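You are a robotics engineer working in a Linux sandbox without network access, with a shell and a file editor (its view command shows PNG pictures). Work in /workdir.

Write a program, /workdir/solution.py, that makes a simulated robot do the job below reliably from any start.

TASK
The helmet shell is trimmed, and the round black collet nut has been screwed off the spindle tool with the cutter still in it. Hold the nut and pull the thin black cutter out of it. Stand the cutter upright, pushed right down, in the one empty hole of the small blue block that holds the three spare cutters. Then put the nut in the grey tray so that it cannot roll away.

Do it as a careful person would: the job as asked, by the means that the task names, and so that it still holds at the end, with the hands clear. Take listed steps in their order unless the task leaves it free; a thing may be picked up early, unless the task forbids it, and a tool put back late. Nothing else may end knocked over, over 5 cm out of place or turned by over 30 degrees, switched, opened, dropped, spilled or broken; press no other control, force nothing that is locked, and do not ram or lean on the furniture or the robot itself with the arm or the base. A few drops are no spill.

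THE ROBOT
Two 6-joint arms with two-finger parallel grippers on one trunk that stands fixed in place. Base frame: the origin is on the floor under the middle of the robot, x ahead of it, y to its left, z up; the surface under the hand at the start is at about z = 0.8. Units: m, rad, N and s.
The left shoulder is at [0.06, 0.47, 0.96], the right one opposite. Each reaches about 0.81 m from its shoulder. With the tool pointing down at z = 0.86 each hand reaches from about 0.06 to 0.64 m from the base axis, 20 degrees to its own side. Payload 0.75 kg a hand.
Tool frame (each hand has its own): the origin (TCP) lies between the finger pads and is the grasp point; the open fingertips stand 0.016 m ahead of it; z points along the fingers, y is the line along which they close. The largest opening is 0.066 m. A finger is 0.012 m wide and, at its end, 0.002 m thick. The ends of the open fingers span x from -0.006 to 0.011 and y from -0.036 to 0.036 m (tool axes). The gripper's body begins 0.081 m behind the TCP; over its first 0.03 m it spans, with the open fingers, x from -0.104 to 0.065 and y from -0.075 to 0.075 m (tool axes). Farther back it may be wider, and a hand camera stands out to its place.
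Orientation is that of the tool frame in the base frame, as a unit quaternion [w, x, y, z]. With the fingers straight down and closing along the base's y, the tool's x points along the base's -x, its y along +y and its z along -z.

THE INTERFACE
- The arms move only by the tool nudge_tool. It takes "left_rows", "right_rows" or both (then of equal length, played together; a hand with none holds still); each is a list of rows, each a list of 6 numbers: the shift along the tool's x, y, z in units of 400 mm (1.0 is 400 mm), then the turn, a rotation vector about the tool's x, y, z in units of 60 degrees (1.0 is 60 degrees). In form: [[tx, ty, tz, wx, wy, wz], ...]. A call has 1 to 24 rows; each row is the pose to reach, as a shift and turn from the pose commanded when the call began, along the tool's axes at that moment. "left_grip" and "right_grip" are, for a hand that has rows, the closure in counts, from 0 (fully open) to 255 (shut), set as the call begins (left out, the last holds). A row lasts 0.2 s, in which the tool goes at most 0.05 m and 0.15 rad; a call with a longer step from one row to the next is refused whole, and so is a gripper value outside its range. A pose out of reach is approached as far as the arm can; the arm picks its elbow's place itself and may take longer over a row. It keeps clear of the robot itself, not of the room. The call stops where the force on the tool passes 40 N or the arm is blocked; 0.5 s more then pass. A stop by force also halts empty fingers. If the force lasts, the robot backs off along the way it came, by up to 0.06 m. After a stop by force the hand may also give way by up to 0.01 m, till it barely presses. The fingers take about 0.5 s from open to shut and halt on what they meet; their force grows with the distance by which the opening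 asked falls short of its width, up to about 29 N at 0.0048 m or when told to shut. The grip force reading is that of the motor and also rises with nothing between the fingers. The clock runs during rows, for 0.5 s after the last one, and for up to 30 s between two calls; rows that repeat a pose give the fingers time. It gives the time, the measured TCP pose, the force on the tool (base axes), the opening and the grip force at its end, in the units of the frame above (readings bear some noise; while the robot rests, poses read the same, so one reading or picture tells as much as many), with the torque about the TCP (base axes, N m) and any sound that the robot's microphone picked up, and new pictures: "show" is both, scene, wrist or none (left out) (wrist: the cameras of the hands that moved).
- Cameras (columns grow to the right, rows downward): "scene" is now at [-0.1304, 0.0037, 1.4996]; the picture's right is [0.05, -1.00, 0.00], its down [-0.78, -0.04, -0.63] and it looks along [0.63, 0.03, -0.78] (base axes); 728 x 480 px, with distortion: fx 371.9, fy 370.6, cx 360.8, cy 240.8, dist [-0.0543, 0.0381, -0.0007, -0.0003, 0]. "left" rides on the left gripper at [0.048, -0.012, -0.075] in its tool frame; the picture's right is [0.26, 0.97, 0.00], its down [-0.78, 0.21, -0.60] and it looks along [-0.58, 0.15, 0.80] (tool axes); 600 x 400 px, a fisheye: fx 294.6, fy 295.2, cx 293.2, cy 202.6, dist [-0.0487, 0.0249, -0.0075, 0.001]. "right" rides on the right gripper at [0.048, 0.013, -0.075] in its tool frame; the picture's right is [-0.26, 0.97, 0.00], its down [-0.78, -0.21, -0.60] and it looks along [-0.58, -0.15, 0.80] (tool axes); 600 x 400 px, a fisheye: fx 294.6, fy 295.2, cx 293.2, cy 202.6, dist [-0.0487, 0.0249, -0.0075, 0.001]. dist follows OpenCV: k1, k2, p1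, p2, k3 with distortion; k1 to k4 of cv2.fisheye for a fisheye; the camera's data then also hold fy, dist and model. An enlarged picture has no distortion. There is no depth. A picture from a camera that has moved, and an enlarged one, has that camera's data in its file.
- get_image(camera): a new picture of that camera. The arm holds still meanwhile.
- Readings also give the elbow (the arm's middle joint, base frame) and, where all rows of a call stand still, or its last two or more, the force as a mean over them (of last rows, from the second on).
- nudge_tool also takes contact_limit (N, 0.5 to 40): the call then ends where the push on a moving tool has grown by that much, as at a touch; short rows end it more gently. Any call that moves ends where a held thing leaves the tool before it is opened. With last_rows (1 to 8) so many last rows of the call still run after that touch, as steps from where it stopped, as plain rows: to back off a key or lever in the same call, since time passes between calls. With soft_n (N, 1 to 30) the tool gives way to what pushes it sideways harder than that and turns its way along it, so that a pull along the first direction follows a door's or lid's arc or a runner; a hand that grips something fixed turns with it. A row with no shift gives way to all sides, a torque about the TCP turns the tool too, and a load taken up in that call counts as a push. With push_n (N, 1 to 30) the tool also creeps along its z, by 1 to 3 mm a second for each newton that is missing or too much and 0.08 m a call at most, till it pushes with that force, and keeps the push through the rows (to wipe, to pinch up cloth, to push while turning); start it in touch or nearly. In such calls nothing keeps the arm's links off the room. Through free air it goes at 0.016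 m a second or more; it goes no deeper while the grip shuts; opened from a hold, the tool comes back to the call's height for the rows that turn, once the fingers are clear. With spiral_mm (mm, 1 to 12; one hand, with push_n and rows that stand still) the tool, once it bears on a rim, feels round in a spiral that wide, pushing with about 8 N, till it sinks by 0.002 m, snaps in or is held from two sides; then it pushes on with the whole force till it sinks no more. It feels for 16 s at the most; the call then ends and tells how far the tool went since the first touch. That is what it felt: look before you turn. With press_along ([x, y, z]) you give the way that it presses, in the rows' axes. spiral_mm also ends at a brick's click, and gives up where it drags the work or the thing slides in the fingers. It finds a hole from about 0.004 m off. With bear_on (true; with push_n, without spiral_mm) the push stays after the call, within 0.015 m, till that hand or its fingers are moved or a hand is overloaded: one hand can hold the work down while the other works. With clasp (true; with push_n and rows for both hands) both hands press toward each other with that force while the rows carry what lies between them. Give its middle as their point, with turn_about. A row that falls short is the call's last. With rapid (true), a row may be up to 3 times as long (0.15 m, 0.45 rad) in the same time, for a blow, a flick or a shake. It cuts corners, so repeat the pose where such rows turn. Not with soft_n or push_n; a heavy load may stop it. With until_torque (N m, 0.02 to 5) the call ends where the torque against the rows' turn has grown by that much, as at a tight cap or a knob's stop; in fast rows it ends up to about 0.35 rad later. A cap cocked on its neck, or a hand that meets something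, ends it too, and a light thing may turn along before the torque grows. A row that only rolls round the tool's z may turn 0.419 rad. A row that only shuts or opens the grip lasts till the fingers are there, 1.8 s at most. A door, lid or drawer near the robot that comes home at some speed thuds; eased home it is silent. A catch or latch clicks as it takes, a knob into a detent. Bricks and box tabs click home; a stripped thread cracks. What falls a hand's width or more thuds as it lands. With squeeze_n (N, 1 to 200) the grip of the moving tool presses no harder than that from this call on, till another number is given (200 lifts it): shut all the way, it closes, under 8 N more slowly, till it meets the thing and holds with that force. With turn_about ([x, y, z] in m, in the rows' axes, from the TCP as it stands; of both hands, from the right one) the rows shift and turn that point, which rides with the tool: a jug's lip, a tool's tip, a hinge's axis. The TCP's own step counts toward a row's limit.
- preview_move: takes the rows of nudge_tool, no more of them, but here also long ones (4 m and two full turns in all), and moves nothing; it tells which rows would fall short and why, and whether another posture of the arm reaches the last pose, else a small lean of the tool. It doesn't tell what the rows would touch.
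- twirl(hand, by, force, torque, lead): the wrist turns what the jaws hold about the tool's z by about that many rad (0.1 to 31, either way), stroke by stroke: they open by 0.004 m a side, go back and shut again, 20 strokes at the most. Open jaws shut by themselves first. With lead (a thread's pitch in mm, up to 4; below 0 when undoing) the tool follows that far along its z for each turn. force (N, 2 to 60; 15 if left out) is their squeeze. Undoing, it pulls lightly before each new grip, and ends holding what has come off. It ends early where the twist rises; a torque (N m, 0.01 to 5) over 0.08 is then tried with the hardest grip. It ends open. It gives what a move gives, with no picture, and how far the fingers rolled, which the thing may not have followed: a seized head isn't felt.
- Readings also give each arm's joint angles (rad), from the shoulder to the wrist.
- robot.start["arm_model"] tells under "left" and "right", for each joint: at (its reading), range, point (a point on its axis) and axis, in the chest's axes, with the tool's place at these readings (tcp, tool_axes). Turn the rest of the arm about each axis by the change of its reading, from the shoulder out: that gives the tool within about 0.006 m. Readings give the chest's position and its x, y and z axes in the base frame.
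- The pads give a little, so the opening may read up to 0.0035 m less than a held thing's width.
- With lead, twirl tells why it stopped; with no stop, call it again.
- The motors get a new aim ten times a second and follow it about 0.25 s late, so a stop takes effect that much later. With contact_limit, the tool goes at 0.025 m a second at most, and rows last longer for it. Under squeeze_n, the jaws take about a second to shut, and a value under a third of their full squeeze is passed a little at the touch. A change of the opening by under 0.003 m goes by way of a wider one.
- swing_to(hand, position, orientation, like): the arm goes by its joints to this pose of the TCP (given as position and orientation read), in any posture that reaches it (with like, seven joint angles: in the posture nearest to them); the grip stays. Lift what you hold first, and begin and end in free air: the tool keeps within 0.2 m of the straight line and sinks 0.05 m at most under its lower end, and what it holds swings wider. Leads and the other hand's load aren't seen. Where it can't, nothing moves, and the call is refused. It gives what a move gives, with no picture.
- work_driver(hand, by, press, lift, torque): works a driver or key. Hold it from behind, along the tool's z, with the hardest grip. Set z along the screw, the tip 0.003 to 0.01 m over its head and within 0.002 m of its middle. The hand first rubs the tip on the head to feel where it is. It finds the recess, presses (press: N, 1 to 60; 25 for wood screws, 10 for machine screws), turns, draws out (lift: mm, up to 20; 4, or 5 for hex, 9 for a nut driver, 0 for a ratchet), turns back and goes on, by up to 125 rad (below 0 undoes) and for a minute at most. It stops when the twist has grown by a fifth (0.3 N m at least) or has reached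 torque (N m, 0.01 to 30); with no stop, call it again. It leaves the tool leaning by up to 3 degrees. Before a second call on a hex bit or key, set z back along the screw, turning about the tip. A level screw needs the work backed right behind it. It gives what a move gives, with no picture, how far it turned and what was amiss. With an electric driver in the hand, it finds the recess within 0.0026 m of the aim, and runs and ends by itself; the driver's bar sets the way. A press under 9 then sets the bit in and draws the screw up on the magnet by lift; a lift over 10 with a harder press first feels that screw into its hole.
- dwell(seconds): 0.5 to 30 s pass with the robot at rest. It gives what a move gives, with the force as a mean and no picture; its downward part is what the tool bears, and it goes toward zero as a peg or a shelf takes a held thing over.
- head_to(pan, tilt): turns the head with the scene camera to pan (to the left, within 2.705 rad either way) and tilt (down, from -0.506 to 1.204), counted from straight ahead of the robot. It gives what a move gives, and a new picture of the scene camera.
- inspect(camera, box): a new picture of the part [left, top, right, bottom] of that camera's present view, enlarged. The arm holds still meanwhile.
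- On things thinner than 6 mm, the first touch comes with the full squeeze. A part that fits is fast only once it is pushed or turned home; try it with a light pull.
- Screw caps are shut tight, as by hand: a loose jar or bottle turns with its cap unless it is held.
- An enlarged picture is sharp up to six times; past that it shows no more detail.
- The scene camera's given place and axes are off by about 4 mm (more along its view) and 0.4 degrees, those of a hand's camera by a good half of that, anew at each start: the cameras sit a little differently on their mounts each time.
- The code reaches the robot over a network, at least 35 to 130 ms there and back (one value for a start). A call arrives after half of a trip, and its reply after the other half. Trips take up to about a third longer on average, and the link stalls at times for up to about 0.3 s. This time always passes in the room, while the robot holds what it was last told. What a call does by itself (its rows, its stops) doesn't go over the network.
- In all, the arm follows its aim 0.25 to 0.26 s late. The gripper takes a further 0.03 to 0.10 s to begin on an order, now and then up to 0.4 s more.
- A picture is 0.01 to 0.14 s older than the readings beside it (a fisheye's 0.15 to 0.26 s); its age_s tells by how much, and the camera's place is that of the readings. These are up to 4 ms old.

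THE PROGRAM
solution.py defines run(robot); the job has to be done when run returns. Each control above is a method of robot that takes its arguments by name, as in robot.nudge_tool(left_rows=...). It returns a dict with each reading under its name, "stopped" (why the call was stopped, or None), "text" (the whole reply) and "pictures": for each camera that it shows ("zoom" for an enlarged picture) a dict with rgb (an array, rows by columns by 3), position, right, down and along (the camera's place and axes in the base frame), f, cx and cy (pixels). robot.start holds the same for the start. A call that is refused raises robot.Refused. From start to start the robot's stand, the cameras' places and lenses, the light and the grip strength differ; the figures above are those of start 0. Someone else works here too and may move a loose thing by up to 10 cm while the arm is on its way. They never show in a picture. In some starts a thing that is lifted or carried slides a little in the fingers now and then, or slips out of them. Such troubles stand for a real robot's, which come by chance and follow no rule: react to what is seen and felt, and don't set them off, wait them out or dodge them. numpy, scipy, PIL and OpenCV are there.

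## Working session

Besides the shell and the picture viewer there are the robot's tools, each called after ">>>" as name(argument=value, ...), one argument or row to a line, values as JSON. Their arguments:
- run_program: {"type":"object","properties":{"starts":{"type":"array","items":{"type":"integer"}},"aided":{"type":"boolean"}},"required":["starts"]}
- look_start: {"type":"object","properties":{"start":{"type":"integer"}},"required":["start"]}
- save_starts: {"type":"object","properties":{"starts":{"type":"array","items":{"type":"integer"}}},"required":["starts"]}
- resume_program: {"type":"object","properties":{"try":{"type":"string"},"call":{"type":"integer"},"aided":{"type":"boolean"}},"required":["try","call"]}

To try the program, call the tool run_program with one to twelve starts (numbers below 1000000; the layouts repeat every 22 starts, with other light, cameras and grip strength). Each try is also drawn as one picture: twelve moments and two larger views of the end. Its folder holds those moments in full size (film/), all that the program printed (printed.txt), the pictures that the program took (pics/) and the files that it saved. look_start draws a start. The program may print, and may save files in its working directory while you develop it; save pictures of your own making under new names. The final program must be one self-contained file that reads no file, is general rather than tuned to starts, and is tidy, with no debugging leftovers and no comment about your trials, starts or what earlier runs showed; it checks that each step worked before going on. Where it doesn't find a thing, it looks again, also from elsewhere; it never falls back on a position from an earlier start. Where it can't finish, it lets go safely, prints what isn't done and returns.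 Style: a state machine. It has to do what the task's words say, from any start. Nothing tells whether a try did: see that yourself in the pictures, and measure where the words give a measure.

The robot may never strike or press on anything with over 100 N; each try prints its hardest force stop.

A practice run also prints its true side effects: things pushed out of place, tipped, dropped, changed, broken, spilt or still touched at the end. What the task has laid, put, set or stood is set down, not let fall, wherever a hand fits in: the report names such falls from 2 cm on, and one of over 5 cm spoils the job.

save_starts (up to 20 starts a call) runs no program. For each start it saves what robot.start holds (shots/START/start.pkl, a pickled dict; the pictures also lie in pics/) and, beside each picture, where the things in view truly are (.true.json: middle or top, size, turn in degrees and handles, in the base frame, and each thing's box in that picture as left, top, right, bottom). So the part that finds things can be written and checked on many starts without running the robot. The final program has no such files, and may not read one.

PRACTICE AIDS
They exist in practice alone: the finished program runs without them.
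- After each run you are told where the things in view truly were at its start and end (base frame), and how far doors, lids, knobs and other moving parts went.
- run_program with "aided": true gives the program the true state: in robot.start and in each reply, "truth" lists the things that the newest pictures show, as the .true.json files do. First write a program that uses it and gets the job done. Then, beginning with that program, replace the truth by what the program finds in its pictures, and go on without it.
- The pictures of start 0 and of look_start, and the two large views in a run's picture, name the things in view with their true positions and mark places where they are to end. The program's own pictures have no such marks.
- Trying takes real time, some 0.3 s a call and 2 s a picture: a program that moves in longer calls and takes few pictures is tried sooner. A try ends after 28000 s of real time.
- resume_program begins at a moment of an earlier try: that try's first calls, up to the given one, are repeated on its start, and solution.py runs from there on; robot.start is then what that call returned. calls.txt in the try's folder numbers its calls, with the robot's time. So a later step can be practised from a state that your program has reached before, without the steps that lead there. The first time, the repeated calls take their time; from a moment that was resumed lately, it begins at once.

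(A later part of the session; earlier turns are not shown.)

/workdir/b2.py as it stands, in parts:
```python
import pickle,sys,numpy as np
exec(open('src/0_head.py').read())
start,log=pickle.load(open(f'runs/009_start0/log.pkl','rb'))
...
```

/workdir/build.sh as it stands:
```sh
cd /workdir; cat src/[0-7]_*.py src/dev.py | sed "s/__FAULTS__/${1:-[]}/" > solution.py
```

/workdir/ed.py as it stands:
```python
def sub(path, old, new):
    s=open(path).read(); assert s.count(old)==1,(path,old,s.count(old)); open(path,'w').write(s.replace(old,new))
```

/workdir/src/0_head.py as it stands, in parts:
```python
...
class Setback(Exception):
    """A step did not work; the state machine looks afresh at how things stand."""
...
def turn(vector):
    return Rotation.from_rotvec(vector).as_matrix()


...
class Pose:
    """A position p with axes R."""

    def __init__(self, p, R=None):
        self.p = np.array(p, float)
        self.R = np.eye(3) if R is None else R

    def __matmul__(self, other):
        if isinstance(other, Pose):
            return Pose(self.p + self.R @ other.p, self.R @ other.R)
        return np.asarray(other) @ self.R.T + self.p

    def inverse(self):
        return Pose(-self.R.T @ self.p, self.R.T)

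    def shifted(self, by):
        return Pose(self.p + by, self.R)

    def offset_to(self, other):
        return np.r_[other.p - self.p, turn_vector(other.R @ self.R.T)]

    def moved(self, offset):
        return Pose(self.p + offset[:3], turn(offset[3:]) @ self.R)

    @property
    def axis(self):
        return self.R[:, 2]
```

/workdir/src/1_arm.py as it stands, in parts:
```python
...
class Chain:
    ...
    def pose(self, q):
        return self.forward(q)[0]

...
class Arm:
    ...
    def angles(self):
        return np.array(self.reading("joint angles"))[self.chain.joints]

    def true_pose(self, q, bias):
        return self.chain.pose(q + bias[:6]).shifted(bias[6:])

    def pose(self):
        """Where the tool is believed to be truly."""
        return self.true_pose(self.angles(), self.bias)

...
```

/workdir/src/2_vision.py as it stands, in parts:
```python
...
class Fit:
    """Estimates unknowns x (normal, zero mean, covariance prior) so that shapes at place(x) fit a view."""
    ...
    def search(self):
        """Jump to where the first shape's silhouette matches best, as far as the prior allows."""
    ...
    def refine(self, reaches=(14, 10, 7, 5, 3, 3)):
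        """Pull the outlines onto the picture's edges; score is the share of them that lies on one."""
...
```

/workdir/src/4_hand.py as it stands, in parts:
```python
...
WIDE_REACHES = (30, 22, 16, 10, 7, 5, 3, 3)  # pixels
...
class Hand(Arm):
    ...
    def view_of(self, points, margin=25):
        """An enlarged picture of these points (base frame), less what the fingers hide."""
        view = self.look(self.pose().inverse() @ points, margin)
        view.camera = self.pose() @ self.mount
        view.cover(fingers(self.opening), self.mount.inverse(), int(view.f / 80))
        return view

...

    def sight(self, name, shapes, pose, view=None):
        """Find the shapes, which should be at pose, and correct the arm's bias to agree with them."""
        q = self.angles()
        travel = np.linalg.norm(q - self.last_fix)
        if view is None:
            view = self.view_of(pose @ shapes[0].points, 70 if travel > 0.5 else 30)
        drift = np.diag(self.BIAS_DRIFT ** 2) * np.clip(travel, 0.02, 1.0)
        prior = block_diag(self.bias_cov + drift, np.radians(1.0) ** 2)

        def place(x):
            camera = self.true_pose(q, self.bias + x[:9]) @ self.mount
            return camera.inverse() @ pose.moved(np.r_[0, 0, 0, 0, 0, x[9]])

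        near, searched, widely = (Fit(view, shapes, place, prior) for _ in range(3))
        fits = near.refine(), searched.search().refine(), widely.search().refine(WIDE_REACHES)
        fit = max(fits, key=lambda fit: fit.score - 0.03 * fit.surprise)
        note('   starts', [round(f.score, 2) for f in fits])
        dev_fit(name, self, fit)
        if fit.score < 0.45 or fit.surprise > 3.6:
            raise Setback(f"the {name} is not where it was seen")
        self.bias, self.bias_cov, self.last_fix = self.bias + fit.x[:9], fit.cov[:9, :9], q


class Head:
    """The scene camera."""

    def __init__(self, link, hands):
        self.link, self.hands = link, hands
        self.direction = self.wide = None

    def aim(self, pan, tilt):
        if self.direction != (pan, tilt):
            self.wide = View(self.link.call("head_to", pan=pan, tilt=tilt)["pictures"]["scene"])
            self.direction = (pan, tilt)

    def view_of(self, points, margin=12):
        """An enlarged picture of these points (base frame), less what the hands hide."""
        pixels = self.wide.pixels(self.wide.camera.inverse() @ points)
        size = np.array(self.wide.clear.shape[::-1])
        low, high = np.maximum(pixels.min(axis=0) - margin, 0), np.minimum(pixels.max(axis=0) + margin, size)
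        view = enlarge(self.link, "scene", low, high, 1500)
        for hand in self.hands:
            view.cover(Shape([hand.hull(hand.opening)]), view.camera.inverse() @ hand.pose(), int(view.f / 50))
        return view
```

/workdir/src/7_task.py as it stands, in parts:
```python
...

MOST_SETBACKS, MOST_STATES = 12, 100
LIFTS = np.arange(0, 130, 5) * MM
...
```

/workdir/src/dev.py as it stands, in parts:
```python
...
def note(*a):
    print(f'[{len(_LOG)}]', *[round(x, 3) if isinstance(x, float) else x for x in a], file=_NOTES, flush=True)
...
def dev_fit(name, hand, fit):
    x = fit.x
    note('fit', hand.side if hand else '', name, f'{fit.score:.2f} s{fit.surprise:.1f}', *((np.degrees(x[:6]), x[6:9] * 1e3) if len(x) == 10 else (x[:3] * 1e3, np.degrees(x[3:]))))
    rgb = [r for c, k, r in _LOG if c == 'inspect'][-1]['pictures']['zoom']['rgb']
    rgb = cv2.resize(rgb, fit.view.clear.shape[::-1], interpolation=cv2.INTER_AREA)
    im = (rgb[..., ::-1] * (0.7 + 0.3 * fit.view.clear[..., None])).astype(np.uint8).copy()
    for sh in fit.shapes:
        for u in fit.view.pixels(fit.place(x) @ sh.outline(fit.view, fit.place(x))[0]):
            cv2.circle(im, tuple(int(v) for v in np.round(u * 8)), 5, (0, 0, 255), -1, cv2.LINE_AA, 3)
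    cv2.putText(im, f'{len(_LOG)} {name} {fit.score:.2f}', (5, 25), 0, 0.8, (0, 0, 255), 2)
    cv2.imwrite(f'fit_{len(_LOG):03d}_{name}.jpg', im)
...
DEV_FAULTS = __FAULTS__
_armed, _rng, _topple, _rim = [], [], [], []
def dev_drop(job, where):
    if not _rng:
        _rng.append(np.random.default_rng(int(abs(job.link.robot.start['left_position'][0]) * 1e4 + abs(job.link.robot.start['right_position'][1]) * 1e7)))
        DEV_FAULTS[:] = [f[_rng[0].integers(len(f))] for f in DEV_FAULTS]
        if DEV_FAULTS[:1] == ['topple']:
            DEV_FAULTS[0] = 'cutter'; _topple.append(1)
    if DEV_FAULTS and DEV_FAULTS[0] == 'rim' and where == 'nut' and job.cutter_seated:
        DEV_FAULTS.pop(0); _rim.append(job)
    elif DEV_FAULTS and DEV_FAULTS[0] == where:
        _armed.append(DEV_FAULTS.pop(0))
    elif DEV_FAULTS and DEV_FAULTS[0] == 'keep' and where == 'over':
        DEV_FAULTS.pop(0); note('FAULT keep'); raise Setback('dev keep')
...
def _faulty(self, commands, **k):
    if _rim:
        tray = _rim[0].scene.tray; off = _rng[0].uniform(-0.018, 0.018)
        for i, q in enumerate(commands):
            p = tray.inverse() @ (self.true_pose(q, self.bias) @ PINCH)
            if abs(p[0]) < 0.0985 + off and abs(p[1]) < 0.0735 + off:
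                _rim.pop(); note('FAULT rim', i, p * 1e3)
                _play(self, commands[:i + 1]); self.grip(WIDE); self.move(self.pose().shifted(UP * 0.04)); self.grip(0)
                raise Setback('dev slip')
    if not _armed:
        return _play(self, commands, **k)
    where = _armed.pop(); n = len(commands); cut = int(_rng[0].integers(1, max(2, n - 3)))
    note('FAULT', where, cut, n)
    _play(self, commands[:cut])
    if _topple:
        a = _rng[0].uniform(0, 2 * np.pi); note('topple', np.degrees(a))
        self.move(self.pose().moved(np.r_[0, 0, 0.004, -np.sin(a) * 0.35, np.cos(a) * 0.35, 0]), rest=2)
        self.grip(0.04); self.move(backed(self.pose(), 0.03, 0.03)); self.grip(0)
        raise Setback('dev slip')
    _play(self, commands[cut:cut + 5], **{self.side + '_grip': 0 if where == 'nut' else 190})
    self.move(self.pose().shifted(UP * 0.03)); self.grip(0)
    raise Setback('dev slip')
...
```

```bash
cd /workdir && for s in 31 32 34; do echo == $s; grep -n -A14 "FAULT rim" runs/020_start$s/notes.txt | cut -c1-220; done; ls runs/020_start32/*.jpg | tail -8; cat mont.py
```

```text
== 31
96:[131] FAULT rim 15 [77.  45.4 87.3]
97-[135] SETBACK dev slip
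98-[135] == recover
99-[137] == prepare
100-[137] == survey
101-[138] block 0.977 [461.  178.2 800. ] 89.874 [ 23.   -2.9  -0.5 -17.7]
102-[138] tray 0.767 [ 458.8 -186.2  800. ] 90.848
103-[139] nut [417.5 203.7 822. ] [ 16.5  97.1 -17.4] [(0.12, -0.9), (0.15, -0.77), (0.19, -0.43)]
104-[140] fit  head 1.00 s2.1 [ 0.2 -0.8 -0. ] [-3.3 -0.9 -0. ]
105-[143] nut [ 425.1 -220.   822. ] [-98.1  -9.  -17.4] [(0.7, -0.84), (0.51, -0.43), (0.68, -0.21)]
106-[143] == choose
107-[143] == stand_nut
108-[143] nut by right ([ 423.  -220.2  831.4] h-175 l18) ([311.7   5.9 823.3] h112 l52)
109-[146]    starts [0.31, 0.29, 0.43]
110-[146] fit right nut 0.43 s2.4 [-0.6  2.8  0.9  0.2 -3.2  0.9] [ 5.1  1.7 -3.6]
== 32
96:[119] FAULT rim 13 [94.7 29.2 92.6]
97-[123] SETBACK dev slip
98-[123] == recover
99-[125] == prepare
100-[125] == survey
101-[126] block 1.0 [454.9 114.6 800. ] 90.834 [ 28.4 -11.7 -16.   -6.9]
102-[126] tray 0.841 [ 452.7 -246.3  800. ] 90.676
103-[127] nut [ 425.9 -219.7  800. ] [  0.   0. 100.] [(0.61, -0.25), (0.54, -0.26), (0.57, -0.46)]
104-[127] fit  head 0.09 s0.2 [-0.1  0.1 -0.1] [-0.3 -0.3  0. ]
105-[128] fit  head 0.93 s1.3 [-0.  -1.9 -0.2] [ 0.6 -0.2 -0. ]
106-[128] == choose
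107-[128] == stow_nut
108-[128] nut by right ([ 428.6 -219.5  828.1] h4 l2) ([ 455.  -244.9  828.1] h30 l2)
109-[131]    starts [1.0, 1.0, 1.0]
110-[131] fit right nut 1.00 s4.2 [-3.2  1.4 -0.7  7.2  3.1 -0.4] [23.9 -2.4  1.5]
== 34
73:[103] FAULT rim 15 [78.2 40.1 87.1]
74-[107] SETBACK dev slip
75-[107] == recover
76-[109] == prepare
77-[109] == survey
78-[110] block 1.0 [449.8 174.7 800. ] 89.479 [ 23.6  -3.9   3.8 -12.5]
79-[110] tray 0.808 [ 445.8 -181.6  800. ] 90.99
80-[111] nut [ 409.  -151.9  800. ] [  0.   0. 100.] [(0.57, -0.35), (0.48, -0.34), (0.67, -0.61)]
81-[111] fit  head 0.09 s0.4 [ 0.2 -0.1  0.2] [0.3 0.8 0. ]
82-[112] fit  head 0.94 s1.0 [-0.4 -1.  -0.6] [ 0.7 -0.6  0. ]
83-[112] == choose
84-[112] == stow_nut
85-[112] nut by right ([ 411.7 -151.8  828.1] h2 l2) ([ 448.  -179.9  828.1] h37 l2)
86-[115]    starts [1.0, 1.0, 1.0]
87-[115] fit right nut 1.00 s4.7 [-4.   1.3 -0.7  8.3  3.1  0.3] [25.5 -0.7  1.6]
runs/020_start32/fit_135_head.jpg
runs/020_start32/fit_138_nut.jpg
runs/020_start32/fit_141_head.jpg
runs/020_start32/fit_142_head.jpg
runs/020_start32/fit_145_nut.jpg
runs/020_start32/fit_148_head.jpg
runs/020_start32/fit_149_head.jpg
runs/020_start32/fit_152_nut.jpg
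import sys,cv2,numpy as np
def mont(ims,cols,h=None,out='m.png'):
    ims=[cv2.imread(i) if isinstance(i,str) else i for i in ims]
    if h: ims=[cv2.resize(i,(int(i.shape[1]*h/i.shape[0]),h),interpolation=cv2.INTER_AREA if i.shape[0]>h else cv2.INTER_CUBIC) for i in ims]
    H=max(i.shape[0] for i in ims); W=max(i.shape[1] for i in ims)
    rows=(len(ims)+cols-1)//cols; M=np.zeros((rows*H,cols*W,3),np.uint8)
    for k,i in enumerate(ims): M[k//cols*H:k//cols*H+i.shape[0],k%cols*W:k%cols*W+i.shape[1]]=i
    cv2.imwrite(out,M)
if __name__=='__main__': mont(sys.argv[3:],int(sys.argv[1]),int(sys.argv[2]) or None)
```

```bash
cd /workdir && python mont.py 3 400 runs/020_start31/fit_146_nut.jpg runs/020_start32/fit_131_nut.jpg runs/020_start34/fit_115_nut.jpg $(ls runs/020_start31/fit_*_nut.jpg | tail -1) $(ls runs/020_start32/fit_*_nut.jpg | tail -1) $(ls runs/020_start34/fit_*_nut.jpg | tail -1); grep -h "fit right nut" runs/020_start3[124]/notes.txt
```

```text
[10] fit right nut 0.98 s1.5 [-0.5  0.1 -0.4  3.1 -2.8  2.3] [ 2.8  0.9 -0.7]
[12] fit right nut 0.96 s0.7 [-0.  -0.   0.   0.   0.3  0.5] [-0.5  1.3  0.7]
[28] fit right nut 0.88 s0.7 [-0.3 -0.  -0.2  1.  -1.5  0.9] [ 0.8  0.4 -0.3]
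[30] fit right nut 0.89 s0.9 [-0.1  0.2 -0.1  0.2 -0.2 -0.5] [-0.8 -2.5 -0.1]
[62] fit right nut 0.89 s0.2 [ 0.  -0.   0.1 -0.1 -0.2  0.1] [-0.1  0.8  0.2]
[64] fit right nut 0.75 s1.1 [-0.1  0.   0.1 -0.1 -0.1  0.6] [-0.8  0.5 -0.1]
[123] fit right nut 0.89 s0.6 [-0.   0.1 -0.1  0.4  0.3 -0. ] [-0.8  1.3  1.6]
[125] fit right nut 0.91 s0.7 [-0.1  0.  -0.   0.   0.4  0.2] [0.3 0.8 0.7]
[146] fit right nut 0.43 s2.4 [-0.6  2.8  0.9  0.2 -3.2  0.9] [ 5.1  1.7 -3.6]
[154] fit right nut 0.39 s2.7 [-0.6  2.6  1.   0.2 -4.5  3.1] [ 1.2  1.9 -3.9]
[161] fit right nut 0.38 s2.8 [-0.6  2.6  0.9  0.7 -5.   3.2] [ 1.   1.7 -4. ]
[168] fit right nut 0.38 s2.7 [-0.5  2.6  0.9  0.6 -4.9  2.5] [ 2.3  2.3 -3.9]
[10] fit right nut 0.95 s1.6 [-1.  -0.5  0.1  3.6 -0.9  2.8] [-1.  -5.5 -0.3]
[12] fit right nut 0.94 s0.7 [ 0.1  0.1  0.   0.  -0.1 -0.1] [-0.9 -0.9 -0. ]
[42] fit right nut 0.96 s0.5 [-0.   0.  -0.  -0.2 -0.2 -0.7] [ 0.4 -1.  -0.4]
[44] fit right nut 0.80 s0.5 [-0.   0.   0.1 -0.1 -0.   0.2] [ 0.  -0.1  0. ]
[113] fit right nut 0.99 s1.3 [-0.5 -0.3 -0.7  1.6  1.9  2. ] [3.1 4.4 1.8]
[115] fit right nut 0.95 s1.4 [-0.2  0.1  0.5 -0.1 -1.4  0.7] [-5.1 -5.  -0.4]
[131] fit right nut 1.00 s4.2 [-3.2  1.4 -0.7  7.2  3.1 -0.4] [23.9 -2.4  1.5]
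[138] fit right nut 1.00 s4.6 [-3.5  1.4 -0.9  8.1  3.6 -0.7] [26.  -2.7  1.9]
[145] fit right nut 1.00 s4.4 [-3.1  1.4 -0.9  7.6  3.7 -1.5] [25.9 -2.   2. ]
[152] fit right nut 1.00 s4.6 [-3.4  1.3 -0.9  8.3  3.6 -1.1] [25.7 -3.2  1.8]
[10] fit right nut 0.95 s1.4 [ 0.9  0.2 -0.2 -2.1 -0.  -2.7] [1.4 5.8 0.6]
[12] fit right nut 0.94 s0.8 [ 0.1 -0.1  0.1 -0.1  0.   0.1] [-0.5  0.8  0.3]
[44] fit right nut 0.91 s0.7 [ 0.1 -0.   0.2 -0.9 -0.3  0.5] [1.  0.4 0.7]
[46] fit right nut 0.75 s1.0 [-0.   0.  -0.   0.1  0.1  0.5] [-0.8  0.9 -0.2]
[95] fit right nut 0.87 s0.5 [-0.1  0.1 -0.2 -0.2  0.4  0.1] [-1.5  1.5  0.9]
[97] fit right nut 0.89 s0.6 [-0.   0.1 -0.1  0.2  0.3  0.2] [ 0.7 -0.  -0. ]
[115] fit right nut 1.00 s4.7 [-4.   1.3 -0.7  8.3  3.1  0.3] [25.5 -0.7  1.6]
[125] fit right nut 1.00 s4.1 [-3.3  1.2 -0.7  6.6  2.9  0.8] [23.7  2.3  1.7]
[133] fit right nut 1.00 s3.6 [-2.9  1.1 -0.7  5.5  2.4  0.5] [21.2  2.3  1.6]
[135] fit right nut 0.48 s3.7 [ 0.7  0.2 -0.6  0.1  1.4  0.7] [-2.1 11.3  4.3]
[144] fit right nut 0.87 s3.7 [-3.   0.7 -0.8  6.1  2.6  0.2] [20.8  1.1  2. ]
[151] fit right nut 0.99 s4.3 [-3.4  1.  -0.9  6.9  3.2  0.5] [24.6  1.9  2.1]
```

View /workdir/m.png

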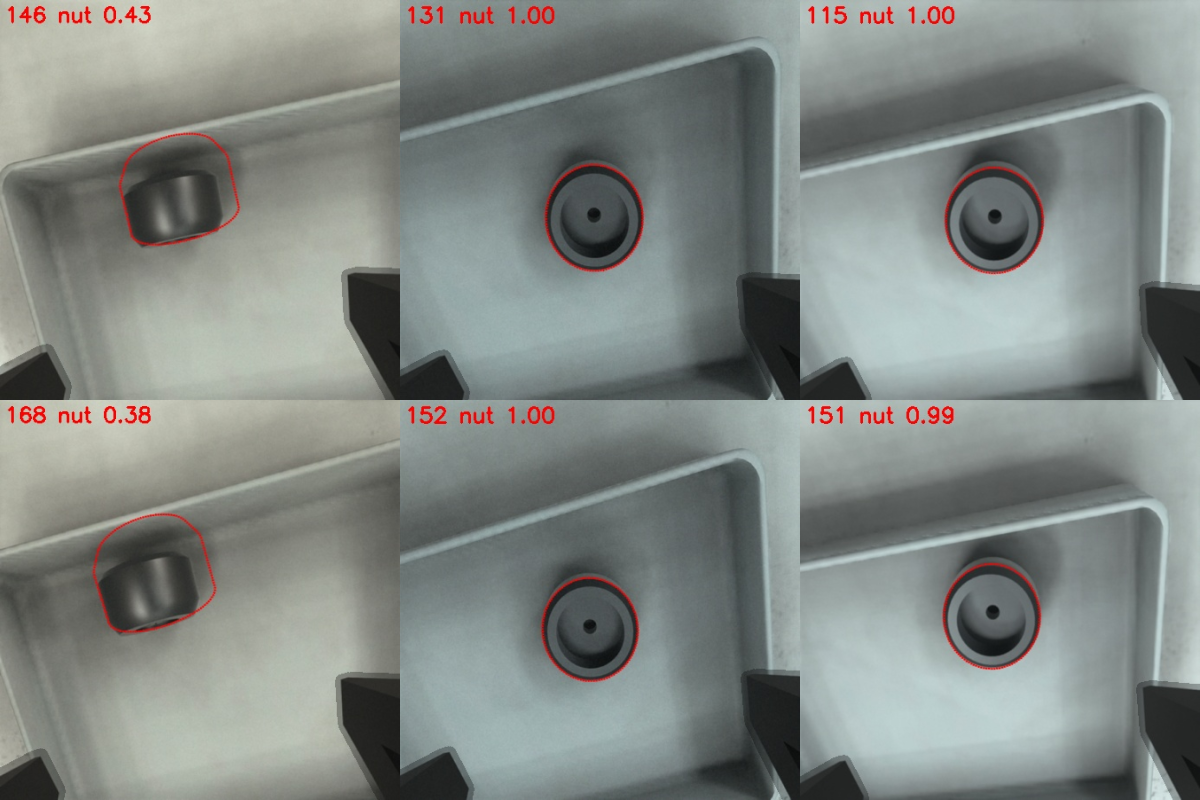

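```bash
cd /workdir && cat rp.py; cat dv.py; cat b19.py | head -40
```

```text
"""replay a logged run through the present solution.py (vision only)"""
import os,sys,pickle,shutil
run_dir=sys.argv[1]; src=open('/workdir/solution.py').read()
start,log=pickle.load(open(f'/workdir/runs/{run_dir}/log.pkl','rb'))
shutil.rmtree('/tmp/w',ignore_errors=True); os.makedirs('/tmp/w'); os.chdir('/tmp/w'); exec(src)
class Replay:
    class Refused(Exception): pass
    def __init__(s): s.start=start; s.i=0; s.last=start
    def __getattr__(s,name):
        def call(**k):
            if name=='inspect':
                while log[s.i][0]!='inspect':
                    if 'left_position' in log[s.i][2]: s.last=log[s.i][2]
                    s.i+=1
                s.i+=1; _LINK[0].readings=s.last; return log[s.i-1][2]
            if s.i<len(log) and log[s.i][0]!='inspect':
                s.i+=1
                if 'left_position' in log[s.i-1][2]: s.last=log[s.i-1][2]
            return s.last
        return call
if len(sys.argv)>2: exec(sys.argv[2])
_pickle=type('P',(),{'dump':staticmethod(lambda *a:None)})
run(Replay())
print(open('notes.txt').read())
import pickle,sys,glob,os,time,numpy as np
sys.path.insert(0,'/workdir')
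from mont import mont
os.makedirs('/tmp/w',exist_ok=True); _src=open('/workdir/solution.py').read(); os.chdir('/tmp/w'); exec(_src); os.chdir('/workdir')
np.set_printoptions(precision=2,suppress=True,linewidth=220)
def dev_fit(*a): pass
def load(run): return pickle.load(open(f'/workdir/runs/{run}/log.pkl','rb'))
def overlay(pic,view,items,z=2,crop=True,pad=25):
    rgb=cv2.resize(pic['rgb'],view.clear.shape[::-1],interpolation=cv2.INTER_AREA)
    im=cv2.resize(np.ascontiguousarray(rgb[...,::-1]),None,fx=z,fy=z,interpolation=cv2.INTER_CUBIC); A=[]
    for sh,pose in items:
        P,_=sh.outline(view,pose); px=view.pixels(pose@P); A.append(px)
        for u in px: cv2.circle(im,tuple(np.round(((u+0.5)*z-0.5)*8).astype(int)),6,(0,0,255),-1,cv2.LINE_AA,3)
    A=np.vstack(A)
    if crop and len(A):
        a=np.clip((A.min(0)-pad)*z,0,None).astype(int); b=((A.max(0)+pad)*z).astype(int); im=im[a[1]:b[1],a[0]:b[0]]
    return im
def truth(rep,name): return [t for t in rep['truth'] if t['name']==name][0]
from dv import *
G=Scene.observe.__globals__
G['note']=lambda *a: print('   ',*[round(x,2) if isinstance(x,float) else x for x in a]) if a[0]=='nut' else None
for n,idx in ((31,(125,128,132,141)),(32,(107,110,114,127)),(33,(109,116,125)),(34,(122,129,138)),(36,(112,)),(35,(7,))):
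    start,log=load(f'019_start{n}'); print(n)
    first=[r['pictures']['zoom'] for c,k,r in log[:idx[0]] if c=='inspect' and k['camera']=='scene'][-2]
    sc=Scene(); v=View(first,1500); sc.find_block(None,v); sc.find_tray(None,v)
    if sc.block is None:
        v=View([r['pictures']['zoom'] for c,k,r in log if c=='inspect' and k['camera']=='scene'][0],1500); sc.find_block(None,v)
    for i in idx:
        cam=log[i-1][1]['camera']; fin=1500 if cam=='scene' else 520
        class Eye:
            def view_of(s,p): return View(log[i-1][2]['pictures']['zoom'],fin)
        v=View(log[i-2][2]['pictures']['zoom'],fin); sc.nut=None; sc.cutter_in='block'; sc.cover_known(v); print('  ',i,cam,end=''); sc.find_nut(Eye(),v)
```

```bash
cd /workdir && python - <<'E'
from ed import sub
s=open('src/4_hand.py').read()
a=s.index('    def sight(self, name'); b=s.index('class Head:')
new='''    def sight(self, name, shapes, pose, view=None):
        """Find the shapes, which should be at pose, and correct the arm's bias to agree with them.

        If they don't fit, they are allowed more tilt and turn."""
        q = self.angles()
        travel = np.linalg.norm(q - self.last_fix)
        if view is None:
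            view = self.view_of(pose @ shapes[0].points, 70 if travel > 0.5 else 30)
        drift = np.diag(self.BIAS_DRIFT ** 2) * np.clip(travel, 0.02, 1.0)

        def place(x):
            camera = self.true_pose(q, self.bias + x[:9]) @ self.mount
            return camera.inverse() @ pose.turned(x[9:], shapes[0].middle)

        for play in np.radians([[0.1, 0.1, 1], [12, 12, 15]]):
            prior = block_diag(self.bias_cov + drift, np.diag(play ** 2))
            near, searched, widely = (Fit(view, shapes, place, prior) for _ in range(3))
            fits = near.refine(), searched.search().refine(), widely.search().refine(WIDE_REACHES)
            fit = max(fits, key=lambda fit: fit.score - 0.03 * fit.surprise)
            note('   starts', [round(f.score, 2) for f in fits])
            dev_fit(name, self, fit)
            if fit.score > 0.5 and fit.surprise < 3.6:
                self.bias, self.bias_cov, self.last_fix = self.bias + fit.x[:9], fit.cov[:9, :9], q
                return
        raise Setback(f"the {name} is not where it was seen")


'''
open('src/4_hand.py','w').write(s[:a]+new+s[b:])
sub('src/0_head.py','''    @property
    def axis(self):''','''    def turned(self, vector, pivot):
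        """Turned by a vector in the outer axes, about a point given in its own."""
        R = turn(vector) @ self.R
        return Pose(self @ pivot - R @ pivot, R)

    @property
    def axis(self):''')
sub('src/dev.py','''x[6:9] * 1e3) if len(x) == 10''','''x[6:9] * 1e3, np.degrees(x[9:])) if len(x) == 12''')
E
sh build.sh "[['rim']]"; for s in 31 32 34; do python rp.py 020_start$s | grep -A22 "FAULT rim" | grep -A5 "nut by" | cut -c1-200; cp /tmp/w/fit_*_nut.jpg /tmp/ 2>/dev/null; ls /tmp/w/fit_*nut.jpg | tr '\n' ' '; mkdir -p /tmp/k$s; cp /tmp/w/fit_*nut.jpg /tmp/k$s/; done
```

```text
[143] nut by right ([ 423.  -220.2  831.4] h-175 l18) ([311.7   5.9 823.3] h112 l52)
[146]    starts [0.31, 0.3, 0.42]
[146] fit right nut 0.42 s2.4 [-0.6  2.8  0.9  0.2 -3.3  1. ] [ 5.1  1.6 -3.6] [-0.  -0.   0.1]
[146]    starts [0.59, 0.38, 0.46]
[146] fit right nut 0.59 s1.0 [ 0.1 -0.1 -0.3  0.2 -1.7 -0.1] [ 0.8  1.2 -0.2] [-1.4  9.4 -1.6]
[148]    starts [0.0, 0.24, 0.61]
/tmp/w/fit_010_nut.jpg /tmp/w/fit_012_nut.jpg /tmp/w/fit_028_nut.jpg /tmp/w/fit_030_nut.jpg /tmp/w/fit_055_nut.jpg /tmp/w/fit_057_nut.jpg /tmp/w/fit_062_nut.jpg /tmp/w/fit_064_nut.jpg /tmp/w/fit_123_nut.jpg /tmp/w/fit_125_nut.jpg /tmp/w/fit_146_nut.jpg /tmp/w/fit_148_nut.jpg /tmp/w/fit_010_nut.jpg /tmp/w/fit_012_nut.jpg /tmp/w/fit_035_nut.jpg /tmp/w/fit_037_nut.jpg /tmp/w/fit_042_nut.jpg /tmp/w/fit_044_nut.jpg [112] nut by right ([ 411.7 -151.8  828.1] h2 l2) ([ 448.  -179.9  828.1] h37 l2)
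[115]    starts [1.0, 1.0, 1.0]
[115] fit right nut 1.00 s4.7 [-4.   1.3 -0.7  8.3  3.1  0.3] [25.4 -0.8  1.6] [-0. -0. -0.]
[115]    starts [0.65, 0.66, 0.7]
[115] fit right nut 0.70 s0.6 [-0.1  0.4  0.1 -0.1 -0.8 -0.1] [ 1.2  0.5 -0.7] [-0.3 -4.1 -1.4]
[117]    starts [0.0, 0.0, 0.0]
/tmp/w/fit_010_nut.jpg /tmp/w/fit_012_nut.jpg /tmp/w/fit_037_nut.jpg /tmp/w/fit_039_nut.jpg /tmp/w/fit_044_nut.jpg /tmp/w/fit_046_nut.jpg /tmp/w/fit_095_nut.jpg /tmp/w/fit_097_nut.jpg /tmp/w/fit_115_nut.jpg /tmp/w/fit_117_nut.jpg 
```

```bash
cd /workdir && for s in 32 33 35; do echo == $s; grep -B6 -A9 -m1 "SETBACK" runs/020_start$s/notes.txt | cut -c1-200; done; python mont.py 3 400 /tmp/k31/fit_146_nut.jpg /tmp/k34/fit_115_nut.jpg $(ls runs/020_start32/fit_*_block.jpg | head -2)
```

```text
== 32
[68] fit left block 0.94 s0.5 [ 0.2 -0.1  0.1 -0.   0.   0. ] [ 0.8 -1.   0.1]
[70] foot [-1.   1.4  1.1]
[72] lowered [ 1.7 -0.3 -0.1]
[76] fit left firm 1.00 s0.9 [-0.1  0.1  0. ] [-0.  -0.3  0. ]
[76]    starts [0.95, 0.95, 0.95]
[76] fit left block 0.95 s3.6 [-0.  -0.1  0.1  0.2  0.3 -0.1] [-0.9  1.5 -1.1]
[76] SETBACK the block is not where it was seen
[76] == recover
[78] == prepare
[78] == survey
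[79] block 1.0 [454.4 115.  800. ] 90.402 [ 84.6 -14.6  -5.8  -8.9]
[79] tray 0.879 [ 452.8 -244.7  800. ] 90.31
[80] nut [369.2  10.3 800. ] [  0.   0. 100.] [(0.9, 0.99), (0.89, 0.55), (0.88, 0.55)]
[80] == choose
[80] == stand_cutter
[80] carry [0. 0. 0. 0. 0. 0. 0. 0. 0. 0. 0. 0. 0.]
== 33
[90] == stow_nut
[90] nut by right ([310.2  98.1 824.4] h66 l30) ([ 442.3 -134.6  828.4] h1 l30)
[94]    starts [0.86, 0.86, 0.86]
[94] fit right nut 0.86 s0.6 [ 0.   0.1  0.1  0.7 -0.  -0. ] [-1.4  1.   1.4]
[96]    starts [0.0, 0.0, 0.0]
[96] fit right nut 0.00 s0.0 [0. 0. 0. 0. 0. 0.] [0. 0. 0.]
[96] SETBACK the nut is not where it was seen
[96] == recover
[100] == prepare
[100] == survey
[101] block 0.989 [442.3 225.  800. ] 90.131 [ 17.7 -13.4  -0.6 -17.9]
[101] tray 0.793 [ 443.8 -134.7  800. ] 90.648
[102] nut [294.3  10.1 800. ] [  0.   0. 100.] [(0.91, 0.99), (0.92, 0.52), (0.78, 0.52)]
[102] fit  head 0.00 s0.0 [0. 0. 0.] [0. 0. 0.]
[103] fit  head 0.93 s1.0 [-1.1  0.6 -0.8] [ 0.2 -0.5  0. ]
[103] == choose
== 35
[91] == stow_nut
[91] nut by right ([339.8  11.5 824.4] h60 l30) ([ 448.5 -239.9  828.4] h1 l30)
[95]    starts [0.97, 0.97, 0.97]
[95] fit right nut 0.97 s0.8 [ 0.   0.1 -0.1  0.5  0.7  0. ] [1.2 0.4 1.1]
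[97]    starts [0.0, 0.06, 0.06]
[97] fit right nut 0.00 s0.0 [0. 0. 0. 0. 0. 0.] [0. 0. 0.]
[97] SETBACK the nut is not where it was seen
[97] == recover
[100] == prepare
[100] == survey
[101] block 1.0 [447.9 119.2 800. ] 90.567 [ 18.   -8.3  -2.4 -12.6]
[101] tray 0.863 [ 449.8 -239.7  800. ] 90.396
[102] nut [346.1  68.1 800. ] [  0.   0. 100.] [(0.92, 0.99), (0.92, 0.52), (0.84, 0.48)]
[102] fit  head 0.00 s0.0 [0. 0. 0.] [0. 0. 0.]
[103] fit  head 0.97 s1.1 [-0.7 -1.  -0.7] [ 0.3 -0.7  0. ]
[103] == choose
```

View /workdir/m.png

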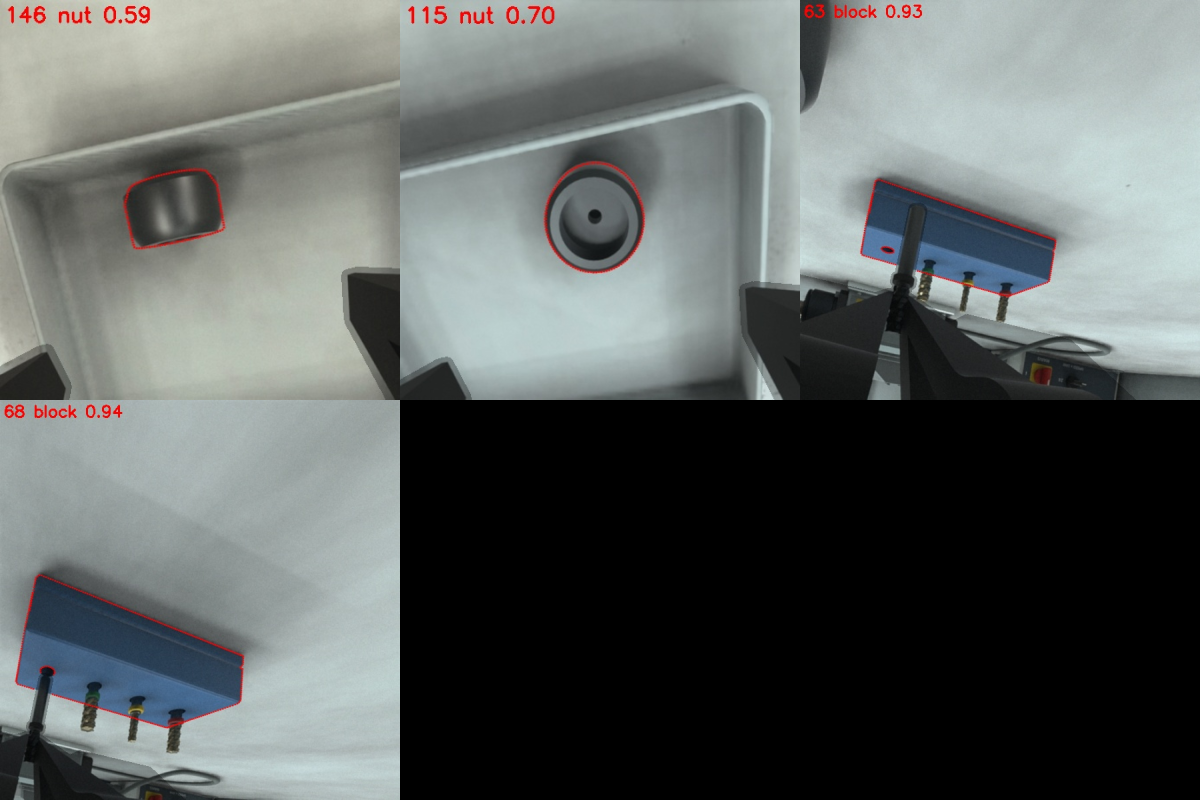

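```bash
cd /workdir && python - <<'E'
from ed import sub
sub('src/4_hand.py','''        If they don't fit, they are allowed more tilt and turn."""''','''        If they don't fit, they are allowed to be more tilted, turned or nudged."""''')
sub('src/4_hand.py','''        drift = np.diag(self.BIAS_DRIFT ** 2) * np.clip(travel, 0.02, 1.0)

''','''
''')
sub('src/4_hand.py','shapes[0].middle)','shapes[-1].middle)')
sub('src/4_hand.py','''        for play, in''' if 0 else '''        for play in np.radians([[0.1, 0.1, 1], [12, 12, 15]]):
            prior = block_diag(self.bias_cov + drift, np.diag(play ** 2))
''','''        for least_drift, play in ((0.02, [0.1, 0.1, 1]), (0.4, [12, 12, 15])):
            drift = np.diag(self.BIAS_DRIFT ** 2) * np.clip(travel, least_drift, 1.0)
            prior = block_diag(self.bias_cov + drift, np.diag(np.radians(play) ** 2))
''')
# dev fault: drop inside the tray
s=open('src/dev.py').read()
s=s.replace("""    if DEV_FAULTS and DEV_FAULTS[0] == 'rim' and where == 'nut' and job.cutter_seated:
        DEV_FAULTS.pop(0); _rim.append(job)""","""    if DEV_FAULTS and DEV_FAULTS[0] in ('rim', 'tray') and where == 'nut' and job.cutter_seated:
        job.dev_off = _rng[0].uniform(-0.018, 0.018) if DEV_FAULTS.pop(0) == 'rim' else _rng[0].uniform(-0.045, -0.022); _rim.append(job)""")
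s=s.replace("off = _rng[0].uniform(-0.018, 0.018)\n        for","off = _rim[0].dev_off\n        for")
open('src/dev.py','w').write(s)
E
sh build.sh "[['rim']]"; sed -i 's/^MOST_SETBACKS, MOST_STATES = 12/MOST_SETBACKS, MOST_STATES = 5/' solution.py; grep -n dev_off solution.py
```

```text
1488:        job.dev_off = _rng[0].uniform(-0.018, 0.018) if DEV_FAULTS.pop(0) == 'rim' else _rng[0].uniform(-0.045, -0.022); _rim.append(job)
1496:        tray = _rim[0].scene.tray; off = _rim[0].dev_off
```

>>> run_program(
  starts=[31,32,34,30,29,28],
)

```text
start 31: the program ran to its end; ended at 390 s after 241 calls; force stops 0; side effects: collet nut was dropped, not set down; collet nut was let fall 6 cm into its place; picture: runs/021_start31/film.png
truly, at the start (base frame, m): collet nut middle [0.47, 0.0, 0.812], turned -90.0 degrees; black router burr middle [0.47, 0.0, 0.839], turned -90.0 degrees; fourth burr stand hole top [0.45, 0.125, 0.808], turned -90.0 degrees; scrap tray middle [0.45, -0.19, 0.822], turned -90.0 degrees; thick router burr middle [0.45, 0.155, 0.833], turned -90.0 degrees; slim router burr middle [0.45, 0.185, 0.833], turned -90.0 degrees; medium router burr middle [0.45, 0.215, 0.833], turned -90.0 degrees; burr stand middle [0.45, 0.17, 0.815], turned -90.0 degrees; toggle clamp lever middle [0.629, -0.297, 0.917], turned to -0.0 degrees (shut 0.0, open 62.0); spindle tool middle [0.69, 0.141, 0.867], turned 0.0 degrees
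truly, at the end (base frame, m): collet nut middle [0.4, -0.127, 0.816], turned 50.0 degrees; black router burr middle [0.452, 0.123, 0.833], turned -6.0 degrees; fourth burr stand hole top [0.451, 0.125, 0.808], turned -89.0 degrees; scrap tray middle [0.45, -0.189, 0.822], turned -90.0 degrees; medium router burr middle [0.45, 0.215, 0.833], turned -89.0 degrees; slim router burr middle [0.451, 0.185, 0.833], turned -89.0 degrees; thick router burr middle [0.451, 0.155, 0.833], turned -89.0 degrees; burr stand middle [0.451, 0.17, 0.815], turned -89.0 degrees; toggle clamp lever middle [0.629, -0.297, 0.917], turned to -0.0 degrees (shut 0.0, open 62.0)
truly, parts that move: toggle clamp lever turns from 0 (shut) to 62 (open) degrees: -0 at the start, -0 to -0 on the way, -0 at the end; toggle clamp arm turns from -1 (shut) to 100 (open) degrees: 0 at the start, 0 to 0 on the way, 0 at the end
Setback in stow_nut: dev slip.
Setback in stow_nut: the nut is not where it was seen.
Setback in stow_nut: the nut is not where it was seen.
Setback in stow_nut: the nut is not where it was seen.
Setback in stow_nut: the nut is not where it was seen.
Setback in stow_nut: the nut is not where it was seen.
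Not done: the nut is not in the tray.

start 32: the program ran to its end; ended at 381 s after 263 calls; force stops 0; side effects: scrap tray was pushed out of place; picture: runs/021_start32/film.png
truly, at the start (base frame, m): collet nut middle [0.47, -0.05, 0.812], turned -90.0 degrees; black router burr middle [0.47, -0.05, 0.839], turned -90.0 degrees; fourth burr stand hole top [0.45, 0.075, 0.808], turned -90.0 degrees; scrap tray middle [0.45, -0.24, 0.822], turned -90.0 degrees; thick router burr middle [0.45, 0.105, 0.833], turned -90.0 degrees; slim router burr middle [0.45, 0.135, 0.833], turned -90.0 degrees; medium router burr middle [0.45, 0.165, 0.833], turned -90.0 degrees; burr stand middle [0.45, 0.12, 0.815], turned -90.0 degrees; toggle clamp lever middle [0.629, -0.347, 0.917], turned to -0.0 degrees (shut 0.0, open 62.0); spindle tool middle [0.69, 0.091, 0.867], turned 0.0 degrees; toggle clamp arm middle [0.768, -0.347, 0.916], turned to 0.0 degrees (shut -1.0, open 100.0)
truly, at the end (base frame, m): collet nut middle [0.374, -0.075, 0.824], turned -112.0 degrees; black router burr middle [0.45, 0.074, 0.833], turned -32.0 degrees; fourth burr stand hole top [0.45, 0.075, 0.808], turned -90.0 degrees; scrap tray middle [0.301, -0.107, 0.822], turned 163.0 degrees; medium router burr middle [0.45, 0.166, 0.833], turned -90.0 degrees; slim router burr middle [0.45, 0.135, 0.833], turned -90.0 degrees; thick router burr middle [0.45, 0.105, 0.833], turned -90.0 degrees; burr stand middle [0.45, 0.12, 0.815], turned -90.0 degrees; toggle clamp lever middle [0.629, -0.347, 0.917], turned to -0.0 degrees (shut 0.0, open 62.0)
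truly, parts that move: toggle clamp lever turns from 0 (shut) to 62 (open) degrees: -0 at the start, -0 to -0 on the way, -0 at the end; toggle clamp arm turns from -1 (shut) to 100 (open) degrees: 0 at the start, 0 to 0 on the way, 0 at the end
Setback in stow_nut: dev slip.
Setback in survey: not seen: the nut.
Setback in survey: not seen: the nut.
Setback in survey: not seen: the nut.
Setback in survey: not seen: the nut.
Setback in survey: not seen: the nut.
Not done: the nut is not in the tray.

start 34: the program ran to its end; ended at 266 s after 164 calls; force stops 0; side effects: collet nut was let fall 4 cm into its place; picture: runs/021_start34/film.png
truly, at the start (base frame, m): collet nut middle [0.47, 0.0, 0.812], turned -90.0 degrees; black router burr middle [0.47, 0.0, 0.839], turned -90.0 degrees; fourth burr stand hole top [0.45, 0.125, 0.808], turned -90.0 degrees; scrap tray middle [0.45, -0.19, 0.822], turned -90.0 degrees; thick router burr middle [0.45, 0.155, 0.833], turned -90.0 degrees; slim router burr middle [0.45, 0.185, 0.833], turned -90.0 degrees; medium router burr middle [0.45, 0.215, 0.833], turned -90.0 degrees; burr stand middle [0.45, 0.17, 0.815], turned -90.0 degrees; toggle clamp lever middle [0.629, -0.297, 0.917], turned to -0.0 degrees (shut 0.0, open 62.0)
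truly, at the end (base frame, m): collet nut middle [0.459, -0.146, 0.816], turned 43.0 degrees; black router burr middle [0.451, 0.123, 0.833], turned -9.0 degrees; fourth burr stand hole top [0.45, 0.124, 0.808], turned -90.0 degrees; scrap tray middle [0.449, -0.187, 0.822], turned -91.0 degrees; medium router burr middle [0.45, 0.214, 0.833], turned -90.0 degrees; slim router burr middle [0.45, 0.184, 0.833], turned -90.0 degrees; thick router burr middle [0.45, 0.154, 0.833], turned -90.0 degrees; burr stand middle [0.45, 0.169, 0.815], turned -90.0 degrees; toggle clamp lever middle [0.629, -0.297, 0.917], turned to -0.0 degrees (shut 0.0, open 62.0)
truly, parts that move: toggle clamp lever turns from 0 (shut) to 62 (open) degrees: -0 at the start, -0 to -0 on the way, -0 at the end; toggle clamp arm turns from -1 (shut) to 100 (open) degrees: 0 at the start, 0 to 0 on the way, 0 at the end
Setback in stow_nut: the nut is not where it was seen.
Setback in stow_nut: dev slip.
Setback in stow_nut: the nut is not where it was seen.
Setback in stow_nut: the nut is not where it was seen.
Setback in stow_nut: the nut is not where it was seen.
Setback in stow_nut: the nut is not where it was seen.
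Not done: the nut is not in the tray.

start 30: the program ran to its end; ended at 269 s after 160 calls; force stops 0; side effects: none; picture: runs/021_start30/film.png
truly, at the start (base frame, m): collet nut middle [0.47, 0.05, 0.812], turned -90.0 degrees; black router burr middle [0.47, 0.05, 0.839], turned -90.0 degrees; fourth burr stand hole top [0.45, 0.175, 0.808], turned -90.0 degrees; scrap tray middle [0.45, -0.14, 0.822], turned -90.0 degrees; thick router burr middle [0.45, 0.205, 0.833], turned -90.0 degrees; slim router burr middle [0.45, 0.235, 0.833], turned -90.0 degrees; medium router burr middle [0.45, 0.265, 0.833], turned -90.0 degrees; burr stand middle [0.45, 0.22, 0.815], turned -90.0 degrees; toggle clamp lever middle [0.629, -0.247, 0.917], turned to -0.0 degrees (shut 0.0, open 62.0); spindle tool middle [0.69, 0.191, 0.867], turned 0.0 degrees
truly, at the end (base frame, m): collet nut middle [0.452, -0.14, 0.816], turned -73.0 degrees; black router burr middle [0.45, 0.174, 0.833], turned -66.0 degrees; fourth burr stand hole top [0.45, 0.174, 0.808], turned -90.0 degrees; scrap tray middle [0.45, -0.141, 0.822], turned -90.0 degrees; medium router burr middle [0.45, 0.264, 0.833], turned -90.0 degrees; slim router burr middle [0.45, 0.234, 0.833], turned -90.0 degrees; thick router burr middle [0.45, 0.204, 0.833], turned -90.0 degrees; burr stand middle [0.45, 0.219, 0.815], turned -90.0 degrees; toggle clamp lever middle [0.629, -0.247, 0.917], turned to -0.0 degrees (shut 0.0, open 62.0)
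truly, parts that move: toggle clamp lever turns from 0 (shut) to 62 (open) degrees: -0 at the start, -0 to -0 on the way, -0 at the end; toggle clamp arm turns from -1 (shut) to 100 (open) degrees: 0 at the start, 0 to 0 on the way, 0 at the end
Setback in stow_nut: dev slip.
Done: the cutter stands in the block and the nut stands in the tray.

start 29: the program ran to its end; ended at 299 s after 165 calls; force stops 0; side effects: collet nut was dropped, not set down; collet nut was let fall 5 cm into its place; picture: runs/021_start29/film.png
truly, at the start (base frame, m): collet nut middle [0.47, -0.05, 0.812], turned -90.0 degrees; black router burr middle [0.47, -0.05, 0.839], turned -90.0 degrees; fourth burr stand hole top [0.45, 0.075, 0.808], turned -90.0 degrees; scrap tray middle [0.45, -0.24, 0.822], turned -90.0 degrees; thick router burr middle [0.45, 0.105, 0.833], turned -90.0 degrees; slim router burr middle [0.45, 0.135, 0.833], turned -90.0 degrees; medium router burr middle [0.45, 0.165, 0.833], turned -90.0 degrees; burr stand middle [0.45, 0.12, 0.815], turned -90.0 degrees; toggle clamp lever middle [0.629, -0.347, 0.917], turned to -0.0 degrees (shut 0.0, open 62.0)
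truly, at the end (base frame, m): collet nut middle [0.465, -0.201, 0.824], turned -129.0 degrees; black router burr middle [0.448, 0.075, 0.833], turned -28.0 degrees; fourth burr stand hole top [0.449, 0.075, 0.808], turned -91.0 degrees; scrap tray middle [0.446, -0.239, 0.822], turned -88.0 degrees; medium router burr middle [0.451, 0.165, 0.833], turned -92.0 degrees; slim router burr middle [0.45, 0.135, 0.833], turned -91.0 degrees; toggle clamp lever middle [0.629, -0.347, 0.917], turned to -0.0 degrees (shut 0.0, open 62.0); thick router burr middle [0.449, 0.105, 0.833], turned -91.0 degrees; burr stand middle [0.45, 0.12, 0.815], turned -91.0 degrees
truly, parts that move: toggle clamp lever turns from 0 (shut) to 62 (open) degrees: -0 at the start, -0 to -0 on the way, -0 at the end; toggle clamp arm turns from -1 (shut) to 100 (open) degrees: 0 at the start, 0 to 0 on the way, 0 at the end
Setback in fetch_nut: the nut has slipped out.
Setback in stow_nut: the nut is not where it was seen.
Setback in stow_nut: dev slip.
Setback in stand_nut: the nut is not where it was seen.
Setback in stand_nut: the nut is not where it was seen.
Setback in stand_nut: the nut is not where it was seen.
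Not done: the nut is not in the tray.

start 28: the program ran to its end; ended at 218 s after 137 calls; force stops 0; side effects: none; picture: runs/021_start28/film.png
truly, at the start (base frame, m): collet nut middle [0.47, 0.0, 0.812], turned -90.0 degrees; black router burr middle [0.47, 0.0, 0.839], turned -90.0 degrees; fourth burr stand hole top [0.45, 0.125, 0.808], turned -90.0 degrees; scrap tray middle [0.45, -0.19, 0.822], turned -90.0 degrees; thick router burr middle [0.45, 0.155, 0.833], turned -90.0 degrees; slim router burr middle [0.45, 0.185, 0.833], turned -90.0 degrees; medium router burr middle [0.45, 0.215, 0.833], turned -90.0 degrees; burr stand middle [0.45, 0.17, 0.815], turned -90.0 degrees; toggle clamp lever middle [0.629, -0.297, 0.917], turned to -0.0 degrees (shut 0.0, open 62.0); spindle tool middle [0.69, 0.141, 0.867], turned 0.0 degrees; toggle clamp arm middle [0.768, -0.297, 0.916], turned to 0.0 degrees (shut -1.0, open 100.0)
truly, at the end (base frame, m): collet nut middle [0.453, -0.189, 0.816], turned 125.0 degrees; black router burr middle [0.449, 0.123, 0.833], turned -13.0 degrees; fourth burr stand hole top [0.45, 0.125, 0.808], turned -90.0 degrees; scrap tray middle [0.45, -0.188, 0.822], turned -90.0 degrees; medium router burr middle [0.45, 0.215, 0.833], turned -90.0 degrees; slim router burr middle [0.45, 0.185, 0.833], turned -90.0 degrees; thick router burr middle [0.45, 0.155, 0.833], turned -90.0 degrees; burr stand middle [0.45, 0.17, 0.815], turned -90.0 degrees; toggle clamp lever middle [0.629, -0.297, 0.917], turned to -0.0 degrees (shut 0.0, open 62.0)
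truly, parts that move: toggle clamp lever turns from 0 (shut) to 62 (open) degrees: -0 at the start, -0 to -0 on the way, -0 at the end; toggle clamp arm turns from -1 (shut) to 100 (open) degrees: 0 at the start, 0 to 0 on the way, 0 at the end
Setback in stow_nut: dev slip.
Done: the cutter stands in the block and the nut stands in the tray.
```

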